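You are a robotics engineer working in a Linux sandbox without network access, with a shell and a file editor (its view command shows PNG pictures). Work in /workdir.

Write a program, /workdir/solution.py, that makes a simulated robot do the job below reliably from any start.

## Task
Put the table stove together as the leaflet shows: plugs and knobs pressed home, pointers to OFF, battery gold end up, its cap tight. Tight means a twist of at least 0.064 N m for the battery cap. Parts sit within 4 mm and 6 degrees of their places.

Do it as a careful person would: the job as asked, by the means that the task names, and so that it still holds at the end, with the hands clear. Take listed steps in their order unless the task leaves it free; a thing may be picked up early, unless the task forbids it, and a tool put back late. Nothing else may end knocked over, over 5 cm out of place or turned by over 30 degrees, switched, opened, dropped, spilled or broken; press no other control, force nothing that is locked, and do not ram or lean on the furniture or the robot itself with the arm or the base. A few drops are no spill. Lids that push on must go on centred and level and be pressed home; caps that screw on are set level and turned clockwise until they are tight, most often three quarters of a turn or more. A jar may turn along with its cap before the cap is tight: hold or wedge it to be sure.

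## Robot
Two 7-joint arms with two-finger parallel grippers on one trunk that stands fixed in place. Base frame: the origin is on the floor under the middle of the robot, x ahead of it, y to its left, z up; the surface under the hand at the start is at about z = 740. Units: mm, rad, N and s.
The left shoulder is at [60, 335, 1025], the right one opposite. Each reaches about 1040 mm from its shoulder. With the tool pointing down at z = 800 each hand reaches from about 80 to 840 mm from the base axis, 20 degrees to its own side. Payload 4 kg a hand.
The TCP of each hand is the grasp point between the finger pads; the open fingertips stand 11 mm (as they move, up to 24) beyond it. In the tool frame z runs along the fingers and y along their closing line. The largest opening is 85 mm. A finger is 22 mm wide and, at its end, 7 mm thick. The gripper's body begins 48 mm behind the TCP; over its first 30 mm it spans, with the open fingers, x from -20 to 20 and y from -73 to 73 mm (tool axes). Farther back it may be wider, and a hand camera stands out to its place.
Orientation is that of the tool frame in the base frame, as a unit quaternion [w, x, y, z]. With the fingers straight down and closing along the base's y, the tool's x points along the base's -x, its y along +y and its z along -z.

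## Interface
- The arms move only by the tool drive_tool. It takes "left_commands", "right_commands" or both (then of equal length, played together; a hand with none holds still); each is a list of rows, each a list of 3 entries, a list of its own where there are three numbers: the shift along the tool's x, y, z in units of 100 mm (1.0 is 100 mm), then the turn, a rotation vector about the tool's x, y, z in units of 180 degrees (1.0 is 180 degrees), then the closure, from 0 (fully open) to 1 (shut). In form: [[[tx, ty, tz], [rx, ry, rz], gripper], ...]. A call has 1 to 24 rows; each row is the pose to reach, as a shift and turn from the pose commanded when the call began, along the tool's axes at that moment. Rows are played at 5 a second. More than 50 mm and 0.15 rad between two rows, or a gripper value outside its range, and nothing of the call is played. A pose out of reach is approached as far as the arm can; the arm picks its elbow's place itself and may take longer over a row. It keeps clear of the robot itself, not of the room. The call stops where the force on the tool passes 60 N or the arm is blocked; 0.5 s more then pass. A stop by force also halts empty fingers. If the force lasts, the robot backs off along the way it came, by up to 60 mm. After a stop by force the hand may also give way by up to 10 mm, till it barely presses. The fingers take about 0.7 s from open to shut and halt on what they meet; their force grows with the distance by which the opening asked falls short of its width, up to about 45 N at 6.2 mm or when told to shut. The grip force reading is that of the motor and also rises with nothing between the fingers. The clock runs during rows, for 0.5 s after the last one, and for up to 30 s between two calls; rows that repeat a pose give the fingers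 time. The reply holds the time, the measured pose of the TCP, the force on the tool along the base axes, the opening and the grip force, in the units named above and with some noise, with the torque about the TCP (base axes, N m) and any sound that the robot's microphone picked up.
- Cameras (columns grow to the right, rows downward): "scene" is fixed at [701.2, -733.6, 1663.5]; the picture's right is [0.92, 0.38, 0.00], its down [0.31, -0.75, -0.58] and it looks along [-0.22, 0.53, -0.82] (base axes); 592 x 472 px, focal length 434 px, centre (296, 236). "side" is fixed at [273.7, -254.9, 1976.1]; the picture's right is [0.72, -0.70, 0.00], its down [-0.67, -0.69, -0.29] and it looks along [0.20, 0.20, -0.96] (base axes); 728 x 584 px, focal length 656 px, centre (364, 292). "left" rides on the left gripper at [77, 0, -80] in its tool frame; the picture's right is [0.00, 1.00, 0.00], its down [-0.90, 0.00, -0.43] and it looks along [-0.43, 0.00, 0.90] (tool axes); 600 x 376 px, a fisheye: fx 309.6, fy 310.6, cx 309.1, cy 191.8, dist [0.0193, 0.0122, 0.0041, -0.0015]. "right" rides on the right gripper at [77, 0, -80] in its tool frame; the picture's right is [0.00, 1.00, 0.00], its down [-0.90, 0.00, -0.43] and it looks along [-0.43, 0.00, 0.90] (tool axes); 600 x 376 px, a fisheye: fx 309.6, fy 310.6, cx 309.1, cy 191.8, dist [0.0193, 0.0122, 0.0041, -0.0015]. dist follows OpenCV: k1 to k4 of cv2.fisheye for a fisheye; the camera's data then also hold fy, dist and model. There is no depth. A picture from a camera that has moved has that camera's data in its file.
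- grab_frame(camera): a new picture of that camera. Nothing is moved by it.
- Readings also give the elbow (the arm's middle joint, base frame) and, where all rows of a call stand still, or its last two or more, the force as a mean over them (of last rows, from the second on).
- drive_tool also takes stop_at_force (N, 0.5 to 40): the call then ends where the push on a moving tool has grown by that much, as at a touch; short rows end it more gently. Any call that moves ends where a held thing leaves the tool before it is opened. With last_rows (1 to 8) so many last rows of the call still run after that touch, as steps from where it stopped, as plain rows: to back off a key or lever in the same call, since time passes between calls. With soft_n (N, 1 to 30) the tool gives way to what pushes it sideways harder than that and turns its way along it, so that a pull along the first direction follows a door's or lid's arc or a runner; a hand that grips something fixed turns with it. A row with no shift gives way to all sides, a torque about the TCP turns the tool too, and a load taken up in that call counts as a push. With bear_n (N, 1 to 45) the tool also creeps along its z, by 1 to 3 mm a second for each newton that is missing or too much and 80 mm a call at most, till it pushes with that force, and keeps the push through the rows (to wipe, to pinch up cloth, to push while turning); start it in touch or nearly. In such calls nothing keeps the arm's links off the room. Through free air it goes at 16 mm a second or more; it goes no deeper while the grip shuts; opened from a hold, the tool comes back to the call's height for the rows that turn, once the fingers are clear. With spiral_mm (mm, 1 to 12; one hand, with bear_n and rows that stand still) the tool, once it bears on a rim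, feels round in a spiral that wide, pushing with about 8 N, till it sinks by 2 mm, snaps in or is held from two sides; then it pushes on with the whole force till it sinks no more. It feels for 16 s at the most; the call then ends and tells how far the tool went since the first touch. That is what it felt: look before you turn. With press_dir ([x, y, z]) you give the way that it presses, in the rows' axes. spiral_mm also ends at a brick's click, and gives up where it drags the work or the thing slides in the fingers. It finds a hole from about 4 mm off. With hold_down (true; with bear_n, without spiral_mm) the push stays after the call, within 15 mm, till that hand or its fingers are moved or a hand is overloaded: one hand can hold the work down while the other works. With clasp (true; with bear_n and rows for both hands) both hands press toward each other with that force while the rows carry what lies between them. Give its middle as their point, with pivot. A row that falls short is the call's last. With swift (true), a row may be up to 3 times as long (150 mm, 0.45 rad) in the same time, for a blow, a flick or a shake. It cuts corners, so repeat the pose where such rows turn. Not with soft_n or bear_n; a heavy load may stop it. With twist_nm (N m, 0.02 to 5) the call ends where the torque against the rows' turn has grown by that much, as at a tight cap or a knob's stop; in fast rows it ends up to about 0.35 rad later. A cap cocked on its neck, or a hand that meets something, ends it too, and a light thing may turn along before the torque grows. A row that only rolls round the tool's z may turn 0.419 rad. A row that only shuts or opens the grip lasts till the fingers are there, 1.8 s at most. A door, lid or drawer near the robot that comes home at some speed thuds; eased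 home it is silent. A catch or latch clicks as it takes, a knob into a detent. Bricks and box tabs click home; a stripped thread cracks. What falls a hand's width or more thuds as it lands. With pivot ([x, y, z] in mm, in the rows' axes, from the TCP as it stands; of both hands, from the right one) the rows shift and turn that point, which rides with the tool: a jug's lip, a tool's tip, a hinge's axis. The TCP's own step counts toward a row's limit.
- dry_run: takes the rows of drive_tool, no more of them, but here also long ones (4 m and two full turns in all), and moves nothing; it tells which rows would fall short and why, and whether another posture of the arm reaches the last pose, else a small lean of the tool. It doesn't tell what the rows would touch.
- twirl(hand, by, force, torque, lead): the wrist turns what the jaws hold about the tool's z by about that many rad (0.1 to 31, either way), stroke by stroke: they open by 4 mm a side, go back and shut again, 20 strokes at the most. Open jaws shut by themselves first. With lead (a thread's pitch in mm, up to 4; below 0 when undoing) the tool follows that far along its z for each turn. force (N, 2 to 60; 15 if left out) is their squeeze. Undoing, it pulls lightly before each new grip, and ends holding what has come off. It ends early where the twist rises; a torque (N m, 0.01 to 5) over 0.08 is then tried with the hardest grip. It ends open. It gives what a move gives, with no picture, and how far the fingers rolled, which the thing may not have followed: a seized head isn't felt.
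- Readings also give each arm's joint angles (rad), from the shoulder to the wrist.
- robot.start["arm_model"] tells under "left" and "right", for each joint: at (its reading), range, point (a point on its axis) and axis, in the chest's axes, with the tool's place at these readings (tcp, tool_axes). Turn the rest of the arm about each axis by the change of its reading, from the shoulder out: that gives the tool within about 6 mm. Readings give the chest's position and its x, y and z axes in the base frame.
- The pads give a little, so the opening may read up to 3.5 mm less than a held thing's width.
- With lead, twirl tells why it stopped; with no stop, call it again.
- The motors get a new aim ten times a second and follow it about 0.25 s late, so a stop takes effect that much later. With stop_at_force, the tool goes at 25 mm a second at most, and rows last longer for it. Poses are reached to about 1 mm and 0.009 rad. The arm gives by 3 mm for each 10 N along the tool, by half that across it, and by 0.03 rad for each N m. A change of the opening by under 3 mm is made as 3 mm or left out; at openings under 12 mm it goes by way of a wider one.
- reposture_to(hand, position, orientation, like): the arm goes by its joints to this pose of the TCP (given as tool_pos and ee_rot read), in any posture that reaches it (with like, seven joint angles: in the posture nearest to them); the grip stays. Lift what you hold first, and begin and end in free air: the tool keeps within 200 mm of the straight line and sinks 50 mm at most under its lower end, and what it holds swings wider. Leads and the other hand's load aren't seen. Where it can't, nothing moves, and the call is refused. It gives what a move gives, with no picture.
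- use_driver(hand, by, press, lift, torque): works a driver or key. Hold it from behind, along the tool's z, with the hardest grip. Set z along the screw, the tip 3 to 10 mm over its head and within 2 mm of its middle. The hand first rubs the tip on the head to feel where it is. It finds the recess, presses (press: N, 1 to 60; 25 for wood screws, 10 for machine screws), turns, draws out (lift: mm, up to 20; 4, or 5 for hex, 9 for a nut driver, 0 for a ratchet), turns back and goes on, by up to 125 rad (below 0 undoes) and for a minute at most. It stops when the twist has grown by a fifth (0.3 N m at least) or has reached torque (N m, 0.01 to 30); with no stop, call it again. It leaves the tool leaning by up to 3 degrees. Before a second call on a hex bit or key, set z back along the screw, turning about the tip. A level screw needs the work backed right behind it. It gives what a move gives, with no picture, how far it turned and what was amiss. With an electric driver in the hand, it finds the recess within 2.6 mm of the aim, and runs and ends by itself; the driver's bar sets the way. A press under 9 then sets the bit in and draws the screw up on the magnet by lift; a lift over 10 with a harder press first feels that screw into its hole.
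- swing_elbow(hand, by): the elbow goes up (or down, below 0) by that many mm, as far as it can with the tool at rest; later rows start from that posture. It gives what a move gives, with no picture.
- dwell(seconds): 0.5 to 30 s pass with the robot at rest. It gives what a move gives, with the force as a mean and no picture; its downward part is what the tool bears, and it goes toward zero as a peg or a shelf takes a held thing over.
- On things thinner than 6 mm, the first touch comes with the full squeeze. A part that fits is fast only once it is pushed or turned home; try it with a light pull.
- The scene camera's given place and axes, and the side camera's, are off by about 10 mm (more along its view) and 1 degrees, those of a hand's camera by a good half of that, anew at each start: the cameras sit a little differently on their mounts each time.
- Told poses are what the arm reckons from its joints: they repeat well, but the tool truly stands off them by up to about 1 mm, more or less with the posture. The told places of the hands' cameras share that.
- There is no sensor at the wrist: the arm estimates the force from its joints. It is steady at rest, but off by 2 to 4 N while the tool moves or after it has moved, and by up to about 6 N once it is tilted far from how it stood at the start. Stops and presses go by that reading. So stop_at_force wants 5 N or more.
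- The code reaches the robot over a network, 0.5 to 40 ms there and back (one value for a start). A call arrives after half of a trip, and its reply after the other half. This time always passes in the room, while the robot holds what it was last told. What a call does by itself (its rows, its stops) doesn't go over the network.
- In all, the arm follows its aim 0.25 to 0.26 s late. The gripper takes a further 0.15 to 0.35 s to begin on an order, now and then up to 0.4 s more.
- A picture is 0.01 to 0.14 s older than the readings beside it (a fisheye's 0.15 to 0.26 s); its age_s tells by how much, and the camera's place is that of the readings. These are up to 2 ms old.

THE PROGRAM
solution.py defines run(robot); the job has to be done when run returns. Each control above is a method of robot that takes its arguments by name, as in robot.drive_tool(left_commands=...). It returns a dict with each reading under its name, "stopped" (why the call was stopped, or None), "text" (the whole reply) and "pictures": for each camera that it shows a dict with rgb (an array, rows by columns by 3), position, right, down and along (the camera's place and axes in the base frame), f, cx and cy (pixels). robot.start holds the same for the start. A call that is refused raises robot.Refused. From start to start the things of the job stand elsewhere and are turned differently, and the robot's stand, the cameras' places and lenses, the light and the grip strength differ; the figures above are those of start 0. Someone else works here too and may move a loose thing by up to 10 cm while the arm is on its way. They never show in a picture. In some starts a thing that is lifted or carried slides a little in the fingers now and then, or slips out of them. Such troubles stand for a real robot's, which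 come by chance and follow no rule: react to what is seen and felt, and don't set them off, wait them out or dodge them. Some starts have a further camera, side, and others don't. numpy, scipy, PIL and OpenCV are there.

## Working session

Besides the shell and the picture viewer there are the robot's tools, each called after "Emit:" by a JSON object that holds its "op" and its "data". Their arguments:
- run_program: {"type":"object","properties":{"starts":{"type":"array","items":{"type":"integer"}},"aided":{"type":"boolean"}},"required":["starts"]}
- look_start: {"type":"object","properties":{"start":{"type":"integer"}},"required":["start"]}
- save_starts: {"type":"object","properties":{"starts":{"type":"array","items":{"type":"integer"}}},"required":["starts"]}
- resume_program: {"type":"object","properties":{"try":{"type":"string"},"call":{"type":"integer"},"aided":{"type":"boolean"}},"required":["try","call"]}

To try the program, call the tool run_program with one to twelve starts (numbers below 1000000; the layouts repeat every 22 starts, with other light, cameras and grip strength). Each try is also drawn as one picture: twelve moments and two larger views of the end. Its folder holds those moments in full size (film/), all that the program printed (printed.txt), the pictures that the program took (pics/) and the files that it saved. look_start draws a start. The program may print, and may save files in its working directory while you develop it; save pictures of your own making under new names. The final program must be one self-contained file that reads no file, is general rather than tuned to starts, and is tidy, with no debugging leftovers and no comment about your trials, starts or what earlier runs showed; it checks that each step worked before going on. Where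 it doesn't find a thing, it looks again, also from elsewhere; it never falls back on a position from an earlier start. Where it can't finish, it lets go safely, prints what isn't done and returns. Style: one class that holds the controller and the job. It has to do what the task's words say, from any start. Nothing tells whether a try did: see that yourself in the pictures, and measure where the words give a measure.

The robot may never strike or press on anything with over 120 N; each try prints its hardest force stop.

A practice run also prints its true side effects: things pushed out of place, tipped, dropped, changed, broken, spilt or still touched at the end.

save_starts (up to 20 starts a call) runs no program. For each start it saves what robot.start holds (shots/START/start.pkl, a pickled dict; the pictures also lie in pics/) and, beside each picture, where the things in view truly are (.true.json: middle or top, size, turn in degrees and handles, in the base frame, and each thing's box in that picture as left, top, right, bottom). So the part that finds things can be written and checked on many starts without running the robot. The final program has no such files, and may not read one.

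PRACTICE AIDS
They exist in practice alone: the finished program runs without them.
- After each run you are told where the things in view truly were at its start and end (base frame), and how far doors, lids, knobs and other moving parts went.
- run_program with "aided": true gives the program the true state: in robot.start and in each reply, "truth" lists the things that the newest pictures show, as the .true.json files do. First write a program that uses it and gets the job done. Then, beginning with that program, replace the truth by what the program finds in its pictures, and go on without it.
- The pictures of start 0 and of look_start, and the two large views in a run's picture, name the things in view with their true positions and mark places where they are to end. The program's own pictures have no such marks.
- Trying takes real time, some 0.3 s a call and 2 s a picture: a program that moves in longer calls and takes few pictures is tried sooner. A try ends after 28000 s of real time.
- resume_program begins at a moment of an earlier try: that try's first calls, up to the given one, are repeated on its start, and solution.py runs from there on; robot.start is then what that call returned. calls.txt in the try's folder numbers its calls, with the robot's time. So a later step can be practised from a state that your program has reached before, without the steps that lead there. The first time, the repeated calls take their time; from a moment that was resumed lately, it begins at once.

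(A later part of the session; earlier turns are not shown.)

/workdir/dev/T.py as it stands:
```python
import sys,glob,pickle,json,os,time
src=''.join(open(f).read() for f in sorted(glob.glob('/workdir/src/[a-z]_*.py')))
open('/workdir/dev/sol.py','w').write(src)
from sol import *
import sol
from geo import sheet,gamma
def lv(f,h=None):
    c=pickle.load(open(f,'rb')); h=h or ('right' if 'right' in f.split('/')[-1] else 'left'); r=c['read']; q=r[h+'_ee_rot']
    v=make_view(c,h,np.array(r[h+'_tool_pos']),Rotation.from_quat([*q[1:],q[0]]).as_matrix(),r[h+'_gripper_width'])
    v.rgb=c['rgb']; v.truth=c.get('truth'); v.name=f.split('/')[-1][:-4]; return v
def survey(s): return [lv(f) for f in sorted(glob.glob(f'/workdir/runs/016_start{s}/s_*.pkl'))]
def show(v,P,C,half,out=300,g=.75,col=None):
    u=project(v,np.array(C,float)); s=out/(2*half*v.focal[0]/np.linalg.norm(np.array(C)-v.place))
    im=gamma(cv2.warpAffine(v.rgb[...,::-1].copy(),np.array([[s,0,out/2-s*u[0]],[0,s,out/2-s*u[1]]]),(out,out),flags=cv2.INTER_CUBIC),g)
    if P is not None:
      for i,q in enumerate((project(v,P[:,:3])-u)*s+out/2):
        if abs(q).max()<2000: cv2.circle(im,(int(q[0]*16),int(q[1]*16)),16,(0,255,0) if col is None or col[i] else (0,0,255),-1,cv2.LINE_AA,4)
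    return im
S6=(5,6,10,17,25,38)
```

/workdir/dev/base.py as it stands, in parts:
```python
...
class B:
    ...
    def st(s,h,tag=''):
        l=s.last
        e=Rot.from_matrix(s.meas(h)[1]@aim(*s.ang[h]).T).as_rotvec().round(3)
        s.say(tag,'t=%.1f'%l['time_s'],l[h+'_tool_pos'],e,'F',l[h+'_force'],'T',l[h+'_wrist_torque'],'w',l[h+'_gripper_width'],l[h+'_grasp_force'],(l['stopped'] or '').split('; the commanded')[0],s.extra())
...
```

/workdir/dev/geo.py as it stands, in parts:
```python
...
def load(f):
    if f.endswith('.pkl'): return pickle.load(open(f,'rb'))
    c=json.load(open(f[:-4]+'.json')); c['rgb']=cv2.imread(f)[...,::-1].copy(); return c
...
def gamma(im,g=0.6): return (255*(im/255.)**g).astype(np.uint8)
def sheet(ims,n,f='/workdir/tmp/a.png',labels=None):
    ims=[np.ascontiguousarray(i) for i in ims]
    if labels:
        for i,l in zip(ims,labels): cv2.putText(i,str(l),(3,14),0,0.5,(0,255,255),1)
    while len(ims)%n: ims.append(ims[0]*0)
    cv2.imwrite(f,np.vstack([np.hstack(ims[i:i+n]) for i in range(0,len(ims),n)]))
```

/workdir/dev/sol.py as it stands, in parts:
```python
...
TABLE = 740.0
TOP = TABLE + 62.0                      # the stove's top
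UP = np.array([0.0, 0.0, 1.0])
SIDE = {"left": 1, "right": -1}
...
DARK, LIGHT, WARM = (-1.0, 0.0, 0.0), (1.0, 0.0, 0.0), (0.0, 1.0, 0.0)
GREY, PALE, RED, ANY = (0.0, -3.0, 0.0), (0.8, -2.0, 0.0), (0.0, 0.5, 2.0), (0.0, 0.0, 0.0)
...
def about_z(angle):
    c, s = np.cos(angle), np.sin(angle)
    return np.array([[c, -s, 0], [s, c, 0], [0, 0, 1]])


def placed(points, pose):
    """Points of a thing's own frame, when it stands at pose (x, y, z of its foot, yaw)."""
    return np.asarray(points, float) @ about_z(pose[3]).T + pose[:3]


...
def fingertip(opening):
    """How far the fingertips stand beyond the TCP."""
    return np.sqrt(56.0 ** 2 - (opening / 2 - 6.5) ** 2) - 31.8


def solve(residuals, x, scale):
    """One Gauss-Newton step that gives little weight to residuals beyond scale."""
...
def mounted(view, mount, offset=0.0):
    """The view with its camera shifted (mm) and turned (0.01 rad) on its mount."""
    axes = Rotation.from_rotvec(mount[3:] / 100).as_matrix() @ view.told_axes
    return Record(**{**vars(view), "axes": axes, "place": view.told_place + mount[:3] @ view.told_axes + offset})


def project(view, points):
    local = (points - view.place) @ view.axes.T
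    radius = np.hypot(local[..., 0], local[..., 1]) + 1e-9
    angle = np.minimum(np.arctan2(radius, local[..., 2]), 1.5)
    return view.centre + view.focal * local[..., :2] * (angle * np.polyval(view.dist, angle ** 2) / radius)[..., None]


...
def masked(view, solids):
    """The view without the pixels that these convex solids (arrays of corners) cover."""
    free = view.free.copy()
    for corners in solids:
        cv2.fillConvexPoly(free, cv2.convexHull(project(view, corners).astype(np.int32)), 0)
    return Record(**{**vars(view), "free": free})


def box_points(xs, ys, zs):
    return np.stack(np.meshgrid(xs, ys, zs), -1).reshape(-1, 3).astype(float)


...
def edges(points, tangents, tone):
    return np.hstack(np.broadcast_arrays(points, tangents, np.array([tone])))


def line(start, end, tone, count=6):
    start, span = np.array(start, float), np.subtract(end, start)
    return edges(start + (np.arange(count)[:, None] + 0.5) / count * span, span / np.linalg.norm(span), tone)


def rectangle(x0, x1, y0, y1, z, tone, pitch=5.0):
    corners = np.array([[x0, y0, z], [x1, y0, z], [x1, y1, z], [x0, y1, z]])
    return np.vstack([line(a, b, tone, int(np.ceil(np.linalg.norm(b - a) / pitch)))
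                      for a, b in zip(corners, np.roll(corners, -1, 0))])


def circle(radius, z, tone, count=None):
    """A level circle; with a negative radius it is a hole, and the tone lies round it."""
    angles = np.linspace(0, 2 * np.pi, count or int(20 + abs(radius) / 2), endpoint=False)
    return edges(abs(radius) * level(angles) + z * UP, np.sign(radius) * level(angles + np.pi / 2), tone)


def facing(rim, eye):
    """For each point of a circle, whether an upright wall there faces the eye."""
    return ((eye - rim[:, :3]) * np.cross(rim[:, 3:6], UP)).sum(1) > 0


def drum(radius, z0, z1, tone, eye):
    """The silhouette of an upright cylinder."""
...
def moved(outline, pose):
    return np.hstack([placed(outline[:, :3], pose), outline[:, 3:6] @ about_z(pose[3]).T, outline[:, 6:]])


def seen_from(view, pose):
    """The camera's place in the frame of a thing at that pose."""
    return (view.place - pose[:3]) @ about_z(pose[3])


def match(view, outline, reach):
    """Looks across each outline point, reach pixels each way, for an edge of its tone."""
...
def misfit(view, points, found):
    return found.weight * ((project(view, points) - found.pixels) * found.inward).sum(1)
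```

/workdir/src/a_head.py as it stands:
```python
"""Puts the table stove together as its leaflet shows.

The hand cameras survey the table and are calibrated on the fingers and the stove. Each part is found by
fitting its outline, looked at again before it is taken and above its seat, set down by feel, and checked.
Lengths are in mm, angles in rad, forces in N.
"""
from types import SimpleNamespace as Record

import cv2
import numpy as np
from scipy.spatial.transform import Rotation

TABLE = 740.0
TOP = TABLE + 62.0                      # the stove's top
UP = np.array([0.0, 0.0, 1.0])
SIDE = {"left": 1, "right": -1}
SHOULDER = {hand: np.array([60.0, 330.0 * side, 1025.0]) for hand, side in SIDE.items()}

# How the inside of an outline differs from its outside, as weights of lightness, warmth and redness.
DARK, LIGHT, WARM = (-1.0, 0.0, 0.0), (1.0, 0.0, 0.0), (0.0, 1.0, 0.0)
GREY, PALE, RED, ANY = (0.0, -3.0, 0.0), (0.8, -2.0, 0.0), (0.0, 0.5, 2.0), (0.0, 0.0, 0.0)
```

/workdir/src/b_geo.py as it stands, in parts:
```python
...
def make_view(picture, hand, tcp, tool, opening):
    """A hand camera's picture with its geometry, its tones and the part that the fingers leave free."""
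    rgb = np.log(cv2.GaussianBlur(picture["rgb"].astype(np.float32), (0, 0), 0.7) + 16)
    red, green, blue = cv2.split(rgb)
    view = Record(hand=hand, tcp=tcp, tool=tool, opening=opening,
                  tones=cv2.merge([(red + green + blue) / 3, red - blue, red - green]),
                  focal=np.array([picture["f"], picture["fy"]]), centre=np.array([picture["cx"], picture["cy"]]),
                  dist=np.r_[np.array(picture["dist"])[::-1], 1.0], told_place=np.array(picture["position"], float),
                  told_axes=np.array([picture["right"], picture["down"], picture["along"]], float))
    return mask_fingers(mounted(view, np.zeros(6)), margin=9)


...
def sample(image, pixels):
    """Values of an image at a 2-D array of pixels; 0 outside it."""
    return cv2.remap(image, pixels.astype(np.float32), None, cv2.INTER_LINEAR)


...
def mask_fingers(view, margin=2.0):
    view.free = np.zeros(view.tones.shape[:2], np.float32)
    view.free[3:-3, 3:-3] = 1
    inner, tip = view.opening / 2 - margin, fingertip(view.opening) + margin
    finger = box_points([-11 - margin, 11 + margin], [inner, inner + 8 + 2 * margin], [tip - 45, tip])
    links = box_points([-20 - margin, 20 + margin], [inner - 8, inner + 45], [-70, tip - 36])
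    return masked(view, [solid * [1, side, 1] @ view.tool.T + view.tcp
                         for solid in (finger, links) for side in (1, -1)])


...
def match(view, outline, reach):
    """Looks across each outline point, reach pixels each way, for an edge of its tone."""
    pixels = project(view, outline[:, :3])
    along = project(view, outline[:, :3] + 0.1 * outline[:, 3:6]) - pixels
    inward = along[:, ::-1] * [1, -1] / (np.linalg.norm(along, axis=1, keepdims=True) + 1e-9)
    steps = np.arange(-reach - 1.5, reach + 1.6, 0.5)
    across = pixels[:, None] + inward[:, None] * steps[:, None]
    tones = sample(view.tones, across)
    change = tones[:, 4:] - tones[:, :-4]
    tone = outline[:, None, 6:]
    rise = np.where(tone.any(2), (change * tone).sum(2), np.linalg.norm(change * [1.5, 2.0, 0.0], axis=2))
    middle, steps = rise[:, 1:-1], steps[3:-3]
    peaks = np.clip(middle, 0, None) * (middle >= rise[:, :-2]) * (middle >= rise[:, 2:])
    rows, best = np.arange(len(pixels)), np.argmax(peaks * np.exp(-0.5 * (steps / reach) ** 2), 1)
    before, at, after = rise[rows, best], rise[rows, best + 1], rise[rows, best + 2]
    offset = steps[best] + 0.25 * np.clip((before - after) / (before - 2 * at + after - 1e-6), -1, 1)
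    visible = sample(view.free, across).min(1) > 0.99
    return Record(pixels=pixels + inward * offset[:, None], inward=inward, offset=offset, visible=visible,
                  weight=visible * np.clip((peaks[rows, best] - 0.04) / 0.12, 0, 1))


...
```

```bash
cd /workdir/src && python - <<'EOF'
s=open('b_geo.py').read()
s=s.replace('''    """A hand camera's picture with its geometry, its tones and the part that the fingers leave free."""
    rgb = np.log(cv2.GaussianBlur(picture["rgb"].astype(np.float32), (0, 0), 0.7) + 16)
    red, green, blue = cv2.split(rgb)
''','''    """A hand camera's picture with its geometry and the part of it that the fingers leave free."""
''').replace("tones=cv2.merge([(red + green + blue) / 3, red - blue, red - green]),","colour=cv2.GaussianBlur(picture[\"rgb\"].astype(np.float32), (0, 0), 0.7) + 16,")
s=s.replace("view.tones.shape","view.colour.shape").replace('''    tones = sample(view.tones, across)
    change = tones[:, 4:] - tones[:, :-4]
''','''    colour = sample(view.colour, across) + 1
    change = (colour[:, 4:] - colour[:, :-4]) / colour.mean(1, keepdims=True) @ TONES
''')
open('b_geo.py','w').write(s)
s=open('a_head.py').read()
s=s.replace("# How the inside of an outline differs from its outside, as weights of lightness, warmth and redness.\n","""# Log RGB to lightness, warmth and redness; a tone weighs these to tell a thing from what lies round it.
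TONES = np.array([[1 / 3, 1, 1], [1 / 3, 0, -1], [1 / 3, -1, 0]], np.float32)
""")
open('a_head.py','w').write(s)
EOF
cd ../dev; python t2.py | grep -v " 0 \[" | cut -c1-230
```

```text
5 1 [-3.1  4.  11.6 -0.2 -0.4  0.1  2.5 -0.5  5.4  0.2 -0.2 -0.5] [ 0.2 12.5] [0.53 0.66 0.3 ] 0.6
{'jr': -0.5, 'jh': -0.3, 'sx': -0.0, 'sy': 0.0, 'sr': -0.2, 'sh': -0.6, 'tx': 0.1, 'ty': -0.0, 'tr': -0.4, 'th': -0.2, 'hx': 0.2, 'hy': -0.1, 'hr': 0.3, 'e0': -0.2, 'e1': 0.1, 'e2': 0.1, 'e3': 0.0, 'ez': 0.0, 'ft': 0.0, 'fx': 0.0,
6 1 [-6.7 -2.  -0.5  0.1 -0.9 -1.7 -3.4  6.1  2.7  0.7  1.3  0.7] [-0.2 11.9] [0.58 0.94 0.27] 0.6
{'jr': -0.5, 'jh': -0.1, 'sx': -0.0, 'sy': 0.0, 'sr': -0.2, 'sh': -0.4, 'tx': 0.0, 'ty': 0.0, 'tr': -0.3, 'th': 0.2, 'hx': 0.2, 'hy': -0.1, 'hr': 0.3, 'e0': -0.0, 'e1': -0.0, 'e2': 0.0, 'e3': -0.1, 'ez': 0.0, 'ft': 0.0, 'fx': 0.0,
10 1 [-0.4  0.4 -7.1  0.4  0.9  0.5 -5.1  3.  -6.7 -0.4  0.3 -0.1] [ 0.  11.8] [0.66 0.18 0.38] 0.6
{'jr': -0.6, 'jh': -0.3, 'sx': -0.1, 'sy': 0.1, 'sr': -0.2, 'sh': -0.8, 'tx': 0.0, 'ty': -0.1, 'tr': -0.4, 'th': -0.4, 'hx': 0.1, 'hy': 0.0, 'hr': 0.3, 'e0': -0.2, 'e1': 0.0, 'e2': 0.0, 'e3': -0.2, 'ez': 0.1, 'ft': 0.0, 'fx': 0.0,
17 1 [ 1.  -6.3 13.3 -1.  -0.4  1.1  2.9 -3.6  3.1  0.2  0.4  0.5] [ 0.1 12.8] [0.55 1.22 0.51] 0.6
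{'jr': -0.5, 'jh': -0.1, 'sx': -0.0, 'sy': -0.0, 'sr': -0.2, 'sh': -0.3, 'tx': 0.1, 'ty': -0.0, 'tr': -0.3, 'th': 0.2, 'hx': 0.3, 'hy': -0.0, 'hr': 0.3, 'e0': -0.1, 'e1': 0.0, 'e2': 0.0, 'e3': 0.1, 'ez': 0.0, 'ft': 0.0, 'fx': 0.0,
25 1 [-0.5 -6.6 -5.2  0.4  0.7  0.2  1.6 -0.2 -6.8  0.6  0.1 -1.3] [ 0.7 12.9] [0.49 0.48 0.32] 0.7
{'jr': -0.7, 'jh': -0.1, 'sx': -0.0, 'sy': -0.1, 'sr': -0.2, 'sh': -0.3, 'tx': -0.0, 'ty': 0.0, 'tr': -0.4, 'th': -0.3, 'hx': 0.2, 'hy': -0.0, 'hr': 0.0, 'e0': -0.1, 'e1': 0.1, 'e2': 0.1, 'e3': -0.0, 'ez': 0.1, 'ft': 0.0, 'fx': 0.
38 1 [ 4.2  1.1 -4.5 -0.3 -0.1  0.1  3.8 -1.6 -6.6 -0.9 -0.3 -0.6] [ 0.2 13. ] [0.66 0.4  0.41] 0.7
{'jr': -0.6, 'jh': -0.6, 'sx': -0.1, 'sy': 0.1, 'sr': -0.3, 'sh': -1.0, 'tx': 0.0, 'ty': -0.1, 'tr': -0.7, 'th': -0.4, 'hx': 0.1, 'hy': -0.1, 'hr': 0.2, 'e0': -0.1, 'e1': 0.1, 'e2': 0.0, 'e3': -0.0, 'ez': -0.0, 'ft': 0.0, 'fx': 0.
```

```bash
cd /workdir/dev
python -c "
from T import *
ims=[];L=[]
for f in sorted(glob.glob('../runs/0*_start7/*_side.pkl')):
    n=f.split('/')[-1][:-9]
    if n in L: continue
    v=lv(f,'right'); c=pickle.load(open(f,'rb')); p=np.array(c['read']['left_tool_pos'])-[0,0,25]
    half=110 if n in('tray','rest') else 42
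    ims.append(show(v,None,p,half,300,.6)); L.append(n)
    v=lv(f.replace('side','held1'),'left'); ims.append(show(v,None,p,half,300,.6)); L.append('')
sheet(ims,6,labels=L)
"
```

```text
(no output)
```

View /workdir/tmp/a.png

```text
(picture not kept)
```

```bash
cd /workdir/src && cat > c_kinds.py <<'EOF'


# ---------------------------------------------------------------- the stove and its parts

def bore(radius, z0, z1, tone, eye):
    """What is seen of the edge of a shallow hole right through a thing of that tone."""
    foot, top = circle(-radius, z0, tone), circle(-radius, z1, tone)
    return np.vstack([foot[facing(foot, eye)], top[~facing(top, eye)]])


def head_outline(radius):
    return lambda eye: [drum(radius, 11, 23, WARM, eye), circle(10, 23, ANY)]


def rest_outline(eye):
    prong = np.vstack([line([40, -3, 60], [76, -3, 60], DARK), line([76, 3, 60], [40, 3, 60], DARK)])
    prongs = np.vstack([moved(prong, [0, 0, 0, np.pi / 4 + k * np.pi / 2]) for k in range(4)])
    prongs[:, 2] = np.where(facing(prongs, eye), 54, 64)
    return [drum(84, 0, 7, DARK, eye), bore(77, 0, 7, DARK, eye), prongs]


def knob_outline(eye):
    return [drum(18, 0, 12, DARK, eye), rectangle(1, 15, -1.7, 1.7, 28, LIGHT, pitch=1.7)]


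def block_outline(eye):
    return [rectangle(-20, 20, -57, 57, 19, RED), moved(circle(7.5, 19, DARK), [0, -40, 0, 0])]


def kind(radius, height, outline, hole=0.0, look=None, period=None, width=None, tips=None):
    """look: class, band of radii and height by which it shows from above. period: of its yaw, if that matters.
    width: between the jaws. tips: height of the fingertips over its foot when it is held."""
    return Record(radius=radius, height=height, outline=outline, hole=hole, look=look, period=period,
                  width=width or 2 * radius, tips=tips)


KINDS = {
    "jet": kind(8.5, 15, lambda eye: [drum(8.5, 0, 15, WARM, eye)]),
    "hole": kind(4.9, 0, lambda eye: [circle(4.9, 0, DARK)]),
    "collar": kind(10.6, 20, lambda eye: [drum(10.6, 0, 5.5, DARK, eye)]),
    "tube": kind(10.6, 36, lambda eye: [drum(10.6, 0, 36, DARK, eye)]),
    "block": kind(58, 19, block_outline, look=("red", 0, 19, 19), period=2 * np.pi),
    "throat": kind(19, 28, lambda eye: [circle(19, 28, PALE), circle(-15, 28, PALE)],
                   look=("grey", 14, 19, 28), tips=10),
    "spark plug": kind(4, 50, lambda eye: [drum(4, 18, 44, PALE, eye)], tips=31),
    "drip tray": kind(75, 13, lambda eye: [circle(75, 13, GREY), circle(-50, 1, GREY)], hole=50,
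                      look=("grey", 50, 75, 8), width=4.4, tips=5.5),
    "big head": kind(35, 23, head_outline(35), look=("warm", 11, 35, 21), tips=10),
    "small head": kind(27, 23, head_outline(27), look=("warm", 11, 27, 21), tips=10),
    "big cap": kind(34, 13, lambda eye: [drum(34, 6, 13, DARK, eye)], look=("dark", 0, 34, 11), tips=7.5),
    "small cap": kind(26, 13, lambda eye: [drum(26, 6, 13, DARK, eye)], look=("dark", 0, 26, 11), tips=7.5),
    "simmer cap": kind(14, 18, lambda eye: [drum(14, 10, 18, WARM, eye)], look=("warm", 0, 14, 16), tips=11),
    "pan rest": kind(84, 64, rest_outline, hole=77, look=("dark", 77, 84, 4), period=np.pi / 2, width=6, tips=49),
    "chrome ring": kind(23, 7, lambda eye: [circle(23, 7, GREY), circle(-12, 7, GREY)],
                        look=("grey", 12, 23, 7), tips=1.5),
    "knob": kind(18, 28, knob_outline, look=("dark", 0, 18, 10), period=2 * np.pi, width=12, tips=14.5),
    "battery": kind(7, 50, lambda eye: [drum(7, 0, 49, WARM, eye)], look=("warm", 0, 7, 25), tips=38),
    "battery cap": kind(15, 16, lambda eye: [drum(15, 0, 16, DARK, eye)], look=("dark", 0, 15, 10), tips=4),
}

# Places on the stove's top, in its frame: x away from the robot, y to the left.
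STOVE_HALF = np.array([130.0, 230.0])
FITTINGS = [("jet", 30, 120), ("jet", 30, -120), ("hole", 72, 120), ("hole", 72, -120),
            ("collar", -98, 45), ("collar", -98, -45), ("tube", -95, -180)]
PLUGS_IN_BLOCK = [(0, 40, 5), (0, 0, 5)]


def stove_outline(eye):
    rim = rectangle(-STOVE_HALF[0], STOVE_HALF[0], -STOVE_HALF[1], STOVE_HALF[1], 0, GREY, pitch=15)
    return [rim] + [moved(piece, [x, y, 0, 0]) for name, x, y in FITTINGS
                    for piece in KINDS[name].outline(eye - [x, y, 0])]


def finger_outline(view):
    tip, halves = fingertip(view.opening), []
    for side in (1, -1):
        y = side * view.opening / 2
        half = np.vstack([line([9, y, tip], [-9, y, tip], DARK, 8), line([-11, y, tip - 2], [-11, y, tip - 30], DARK, 10)])
        halves.append(edges(half[:, :3] @ view.tool.T + view.tcp, side * half[:, 3:6] @ view.tool.T, DARK))
    return np.vstack(halves)
EOF
cat > d_find.py <<'EOF'


# ---------------------------------------------------------------- finding things

CELL = 2.0
GRID = np.stack(np.meshgrid(np.arange(140, 1040, CELL), np.arange(-760, 760, CELL), [0.0], indexing="ij"), -1)[:, :, 0]


def outline_in(view, shape, pose):
    return np.vstack(shape(seen_from(view, pose)))


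def agreement(view, shape, pose):
    """The share of an outline that the picture bears out; what is hidden beyond half of it counts against it."""
    found = match(view, moved(outline_in(view, shape, pose), pose), 2)
    hits = (found.weight * np.exp(-0.5 * (found.offset / 0.9) ** 2)).sum()
    return hits / max(found.visible.sum(), 0.5 * len(found.visible))


def fit(view, shape, pose, free=(0, 1), reaches=(6, 3, 2)):
    """Moves the free entries of a pose until the outline lies on the picture's edges."""
    pose, units = np.array(pose, float), np.diag([1, 1, 1, 0.02])[list(free)]
    for reach in reaches:
        outline = outline_in(view, shape, pose)
        found = match(view, moved(outline, pose), reach)
        pose = pose + solve(lambda x: np.r_[misfit(view, placed(outline[:, :3], pose + x @ units), found), 0.2 * x],
                            np.zeros(len(free)), reach / 3) @ units
    return pose, agreement(view, shape, pose)


def near_stove(stove, margin):
    return (np.abs(((GRID - stove[:3]) @ about_z(stove[3]))[..., :2]) < STOVE_HALF + margin).all(-1)


def overhead(view, z, stride=1):
    """The view's tones on the grid at height z, and how far each cell can be trusted."""
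    points = (GRID[::stride, ::stride] + z * UP).astype(np.float32)
    pixels, rays = project(view, points), points - view.place
    steepness = rays[..., 2] ** 2 / (rays ** 2).sum(-1)
    return np.log(sample(view.colour, pixels) + 1) @ TONES, (sample(view.free, pixels) > 0.99) * steepness ** 8


def mosaic(views, z, table_tones):
    """Maps of how dark, warm, red and grey the plane at height z looks beside the table."""
    total, weights = 0.0, 1e-6
    for view in views:
        tones, weight = overhead(view, z)
        total, weights = total + (tones - table_tones[view.hand]) * weight[..., None], weights + weight
    light, warm, red = np.moveaxis(total / weights[..., None], -1, 0)
    maps = {"dark": (-light - 0.4) / 0.5, "warm": (warm - 0.2) / 0.3, "red": (red - 0.06) / 0.1, "grey": -warm / 0.15}
    return {name: np.clip(values, 0, 1).astype(np.float32) for name, values in maps.items()}


def table_tone(views):
    """The commonest tone beside the middle of the work place."""
    layers = [overhead(view, TABLE, 5) for view in views]
    x, y = GRID[::5, ::5, 0], GRID[::5, ::5, 1]
    table = (np.abs(x - 570) < 270) & (np.abs(np.abs(y) - 450) < 130)
    return np.median(np.vstack([tones[table & (weight > 0.01)] for tones, weight in layers]), 0)


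def peaks(score, count, apart):
    score, cells = score.astype(np.float32), []
    for _ in range(count):
        _, best, _, (column, row) = cv2.minMaxLoc(score)
        if best > 0.08:
            cells.append(GRID[row, column, :2])
        cv2.circle(score, (column, row), int(apart / CELL), 0, -1)
    return cells


def find_stove(views, table_tones):
    """The pose of the large grey rectangle at the height of the stove's top, or None."""
    grey = mosaic(views, TOP, table_tones)["grey"]
    patch = box_points(*[np.arange(-300, 301, CELL)] * 2, [0]).reshape(301, 301, 3).swapaxes(0, 1)
    best, pose = 0.4, None
    for yaw in np.arange(-0.45, 0.46, 0.03):
        beyond = (np.abs((patch @ about_z(yaw))[..., :2]) - STOVE_HALF).max(-1)
        inside, outside = (beyond < 0) & (beyond > -20), (beyond > 0) & (beyond < 20)
        score = cv2.filter2D(grey, -1, inside / inside.sum() - outside / outside.sum())
        _, value, _, (column, row) = cv2.minMaxLoc(score)
        if value > best:
            best, pose = value, np.r_[GRID[row, column, :2], TOP, yaw]
    return pose


def calibrate(views, stove):
    """Fits both camera mounts and the stove's pose to the bare stove and the fingers in all views."""
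    def camera(x, i):
        return mounted(views[i], x[:6] if views[i].hand == "left" else x[6:12], x[15 + 3 * i:][:3])

    def pose(x):
        return np.array([x[12], x[13], TOP, x[14] / 100])

    def residuals(x):
        rows = [x[:12] * np.repeat([0.1, 0.5, 0.1, 0.5], 3), 1.5 * x[15:]]
        for i, (outline, on_stove, fingers, on_fingers) in enumerate(sightings):
            view = camera(x, i)
            rows += [misfit(view, placed(outline[:, :3], pose(x)), on_stove),
                     misfit(view, fingers[:, :3] + x[15 + 3 * i:][:3], on_fingers) * (finger_reach > 0)]
        return np.concatenate(rows)

    x = np.r_[np.zeros(12), stove[:2], 100 * stove[3], np.zeros(3 * len(views))]
    for reach, finger_reach in (16, 0), (10, 0), (6, 0), (3, 0), (3, 8), (3, 4), (2, 2), (2, 2):
        sightings = []
        for i in range(len(views)):
            view = camera(x, i)
            outline, fingers = outline_in(view, stove_outline, pose(x)), finger_outline(view)
            on_stove = match(view, moved(outline, pose(x)), reach)
            view.free = np.ones_like(view.free)
            sightings.append((outline, on_stove, fingers, match(view, fingers, max(finger_reach, 1))))
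        x = solve(residuals, x, max(reach, finger_reach) / 3)
    return {"left": x[:6], "right": x[6:12]}, pose(x)


def clearest(views, name, pose, count):
    """The views that show a thing at that pose best."""
    rim = placed(circle(KINDS[name].radius + 4, KINDS[name].height / 2, ANY)[:, :3], pose)
    merits = []
    for view in views:
        ray = view.place - pose[:3]
        merits.append(sample(view.free, project(view, rim)[None]).mean() ** 3 * ray[2] ** 2 / np.linalg.norm(ray) ** 3)
    return [views[i] for i in np.argsort(merits)[::-1][:count] if merits[i] >= 0.6 * max(merits)]


def examine(views, name, pose):
    """Fits a thing of unknown yaw near a pose; gives its pose and how well the views agree with it."""
    shape, period, results = KINDS[name].outline, KINDS[name].period, []
    for view in clearest(views, name, pose, 3):
        if period and not results:
            tries = [fit(view, shape, np.r_[pose[:3], yaw], (0, 1, 3)) for yaw in np.arange(0, period, period / 18)]
            results.append(max(tries, key=lambda result: result[1]))
        else:
            results.append(fit(view, shape, results[0][0] if period else pose, (0, 1, 3) if period else (0, 1)))
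    poses, scores = map(np.array, zip(*results))
    return np.average(poses, 0, scores ** 4 + 1e-9), scores.mean()


def candidates(views, name, maps, allowed):
    """Places on the table that look like the thing, each examined by its outline."""
    colour, inner, outer, _ = KINDS[name].look
    span = np.arange(-(outer // CELL + 5), outer // CELL + 6) * CELL
    radius = np.hypot(*np.meshgrid(span, span))
    band = (radius >= inner) & (radius <= outer)
    beside = ((radius > outer + 2) & (radius < outer + 8)) | ((radius < inner - 2) & (radius > inner - 8))
    if name == "block":
        score = cv2.GaussianBlur(maps[colour] * (1 - 0.5 * maps["warm"]), (0, 0), 25 / CELL) * 3
    else:
        score = cv2.filter2D(maps[colour], -1, band / band.sum() - beside / beside.sum())
    found = [examine(views, name, np.r_[xy, TABLE, 0.0]) for xy in peaks(score * allowed, 6, KINDS[name].radius + 5)]
    return [Record(name=name, pose=pose, score=score) for pose, score in found]
EOF
cd ../dev && cat > t3.py <<'EOF'
from T import *
def prep(s):
    V=survey(s); tt={h:table_tone([v for v in V if v.hand==h]) for h in SIDE}
    st0=find_stove(V,tt); M,st=calibrate(V,st0)
    box=placed(box_points([-130,130],[-230,230],[-62,0]),st)
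    return [masked(mounted(v,M[v.hand]),[box]) for v in V],tt,M,st
if __name__=='__main__':
  C={}
  for s in S6:
    t=time.time(); V,tt,M,st=prep(s); C[s]=(tt,M,st); print(s,st.round(2),V[0].truth[0]['centre'],round(time.time()-t,1))
    allowed=~near_stove(st,5)&(abs(GRID[...,0]-st[0]-30)<300); maps={}
    for n,k in KINDS.items():
        if not k.look: continue
        z=round(k.look[3]/9)*9
        if z not in maps: maps[z]=mosaic(V,TABLE+z,tt)
        c=sorted(candidates(V,n,maps[z],allowed),key=lambda c:-c.score); T=[np.array(t['centre'][:2]) for t in V[0].truth if all(w in t['name'] for w in n.split()) and n not in('knob',)]
        print('  ',n,' '.join('%.2f'%a.score+(lambda d:'(%.1f)'%d if d<10 else '')(min([np.linalg.norm(a.pose[:2]-t) for t in T]+[99])) for a in c[:4]),end=';')
        C[s,n]=c
    print(round(time.time()-t,1))
  pickle.dump(C,open('cal.pkl','wb'))
EOF
python t3.py
```

```text
5 [480.22  42.48 802.     0.  ] [480.0, 30.0, 789.0] 2.0
   block 0.50 0.31 0.22 0.13;   throat 0.93(1.0) 0.82(1.3) 0.45 0.42;   drip tray 0.96(0.6) 0.83(0.9) 0.12 0.11;   big head 0.75(0.9) 0.28 0.23 0.22;   small head 0.80(0.9) 0.27 0.25 0.25;   big cap 0.91(1.3) 0.33 0.30 0.26;   small cap 0.92(0.2) 0.43 0.37 0.34;   simmer cap 0.94(1.0) 0.29 0.28 0.27;   pan rest 0.89(1.2) 0.81(0.3) 0.17 0.14;   chrome ring 0.55(0.9) 0.49(0.6) 0.15 0.11;   knob 0.92 0.89 0.35 0.32;   battery 0.76(1.0) 0.45 0.36 0.34;   battery cap 0.92 0.74 0.56 0.51;5.6
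6 [539.82  49.84 802.     0.  ] [540.0, 38.0, 789.0] 1.9
   block 0.61 0.35 0.26 0.13;   throat 0.88(0.8) 0.83(1.1) 0.33 0.24;   drip tray 0.91(1.0) 0.89(0.9) 0.10 0.10;   big head 0.85(1.1) 0.30 0.16 0.13;   small head 0.84(1.4) 0.24 0.21 0.18;   big cap 0.94(1.4) 0.39 0.34 0.28;   small cap 0.97(1.0) 0.41 0.31 0.30;   simmer cap 0.98(0.9) 0.32 0.30 0.29;   pan rest 0.88(0.8) 0.82(1.3) 0.24 0.15;   chrome ring 0.66(0.2) 0.55(1.4) 0.11 0.10;   knob 0.87 0.86 0.46 0.31;   battery 0.93(0.6) 0.66(0.6) 0.35 0.35;   battery cap 0.96 0.59 0.51 0.50;5.5
10 [ 4.7512e+02 -1.3140e+01  8.0200e+02  1.0000e-02] [475.0, -25.0, 789.0] 2.1
   block 0.33 0.26 0.26 0.20;   throat 0.85(1.3) 0.80(1.3) 0.44 0.34;   drip tray 0.95(1.0) 0.94(1.1) 0.11 0.06;   big head 0.83(0.4) 0.35 0.15 0.15;   small head 0.80(1.1) 0.31 0.18 0.16;   big cap 0.92(0.4) 0.40 0.30 0.26;   small cap 0.96(1.2) 0.37 0.35 0.33;   simmer cap 0.97(0.9) 0.35 0.30 0.28;   pan rest 0.88(1.2) 0.81(0.9) 0.22 0.11;   chrome ring 0.58(0.8) 0.57(1.1) 0.52 0.32;   knob 0.91 0.87 0.46 0.43;   battery 0.94(0.5) 0.51 0.38 0.32;   battery cap 0.95 0.64 0.52 0.49;5.9
17 [ 5.3012e+02  8.9820e+01  8.0200e+02 -2.0000e-02] [530.0, 77.0, 789.0] 2.1
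   block 0.36 0.30 0.24 0.14;   throat 0.85(3.0) 0.85(0.7) 0.27 0.23;   drip tray 0.96(0.3) 0.89(0.8) 0.13 0.10;   big head 0.86(2.4) 0.30 0.23 0.17;   small head 0.80(1.4) 0.32 0.31 0.22;   big cap 0.92(0.5) 0.38 0.38 0.29;   small cap 0.91(0.5) 0.43 0.39 0.38;   simmer cap 0.98(0.3) 0.31 0.30 0.29;   pan rest 0.85(0.2) 0.79(0.4) 0.21 0.18;   chrome ring 0.57(0.1) 0.54(2.5) 0.44 0.38;   knob 0.91 0.90 0.44 0.43;   battery 0.84(0.5) 0.34 0.34 0.30;   battery cap 0.94 0.56 0.55 0.46;6.2
25 [556.69 114.86 802.    -0.  ] [556.0, 102.0, 789.0] 2.3
   block 0.65 0.23 0.22 0.21;   throat 0.86(1.5) 0.86(1.5) 0.38 0.33;   drip tray 0.96(0.6) 0.92(0.2) 0.12 0.10;   big head 0.86(1.1) 0.33 0.18 0.18;   small head 0.88(0.8) 0.46 0.24 0.24;   big cap 0.93(1.7) 0.33 0.24 0.22;   small cap 0.92(1.0) 0.41 0.27 0.26;   simmer cap 0.96(1.7) 0.30 0.24 0.23;   pan rest 0.85(1.3) 0.85(1.1) 0.14 0.13;   chrome ring 0.67(2.4) 0.60(0.7) 0.39 0.38;   knob 0.91 0.87 0.43 0.40;   battery 0.93(0.8) 0.44 0.32 0.29;   battery cap 0.91 0.58 0.48 0.46;6.0
38 [ 5.022e+02 -1.295e+01  8.020e+02  2.000e-02] [502.0, -26.0, 789.0] 2.0
   block 0.49 0.18 0.18 0.15;   throat 0.80(1.7) 0.78(2.0) 0.39 0.31;   drip tray 0.94(0.7) 0.89(1.9) 0.14 0.08;   big head 0.85(1.3) 0.26 0.17 0.15;   small head 0.72(1.2) 0.24 0.23 0.14;   big cap 0.85(1.1) 0.28 0.24 0.20;   small cap 0.80(0.8) 0.38 0.31 0.30;   simmer cap 0.97(1.8) 0.28 0.28 0.27;   pan rest 0.79(1.0) 0.78(1.3) 0.09 0.09;   chrome ring 0.49 0.46(1.2) 0.45(1.6) 0.38;   knob 0.86 0.78 0.45 0.36;   battery 0.92(0.8) 0.46 0.32 0.29;   battery cap 0.88 0.55 0.54 0.52;6.0
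```

```bash
cd /workdir/dev && cat > t4.py <<'EOF'
from T import *
C=pickle.load(open('cal.pkl','rb'))
def rect(v,pose,z,hx,hy,s=4):
    X,Y=np.meshgrid(np.arange(-hx,hx,1/s),np.arange(-hy,hy,1/s),indexing='ij')
    im=gamma(cv2.remap(v.rgb[...,::-1].copy(),project(v,placed(np.stack([X,Y,X*0+z],-1),pose)).astype(np.float32),None,cv2.INTER_CUBIC),.7)
    for x in range(-hx,hx,10):
        for y in range(-hy,hy,10): cv2.circle(im,((y+hy)*s,(x+hx)*s),1,(0,255,0),-1)
    return im
def hov(s,n):
    out=[]
    for f in sorted(glob.glob(f'../runs/016_start{s}/h_*{n}*')):
        v=lv(f); v=mounted(v,C[s][1][v.hand]); t=min([t for t in v.truth if n.replace('-',' ') in t['name']],key=lambda t:np.linalg.norm(v.tcp[:2]-t['centre'][:2])); out.append((v,t))
    return out
if __name__=='__main__':
  ims=[]
  for s in S6:
    v,t=hov(s,'spark-plug')[0]; b=C[s,'block'][0]; print(s,b.pose.round(2),t['centre'],t['yaw'],placed(PLUGS_IN_BLOCK,b.pose).round(1)[0])
    pose=np.r_[t['centre'][:2],740,np.radians(t['yaw']+90)]; pose[:3]=placed([0,-40,0],pose)
    V=[mounted(u,C[s][1][u.hand]) for u in survey(s)]
    ims+=[rect(u,pose,19,30,70) for u in (clearest(V,'block',pose,2)*2)[:2]+[v]]
  sheet(ims,3)
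EOF
python t4.py
```

```text
5 [2.9747e+02 4.1980e+01 7.4000e+02 1.0000e-02] [296.0, 85.0, 770.0] -89.0 [296.9  82.  745. ]
6 [331.57  98.94 740.     6.02] [341.0, 139.0, 770.0] -105.0 [342.  137.6 745. ]
10 [ 2.9115e+02 -6.1160e+01  7.4000e+02 -7.0000e-02] [278.0, -22.0, 770.0] -81.0 [294.  -21.3 745. ]
17 [3.2428e+02 1.4659e+02 7.4000e+02 3.0000e-02] [323.0, 200.0, 770.0] -89.0 [322.9 186.6 745. ]
25 [357.86  72.57 740.     6.05] [366.0, 112.0, 770.0] -103.0 [367.  111.5 745. ]
38 [ 2.6808e+02  1.7350e+01  7.4000e+02 -1.0000e-02] [268.0, 57.0, 770.0] -90.0 [268.6  57.3 745. ]
```

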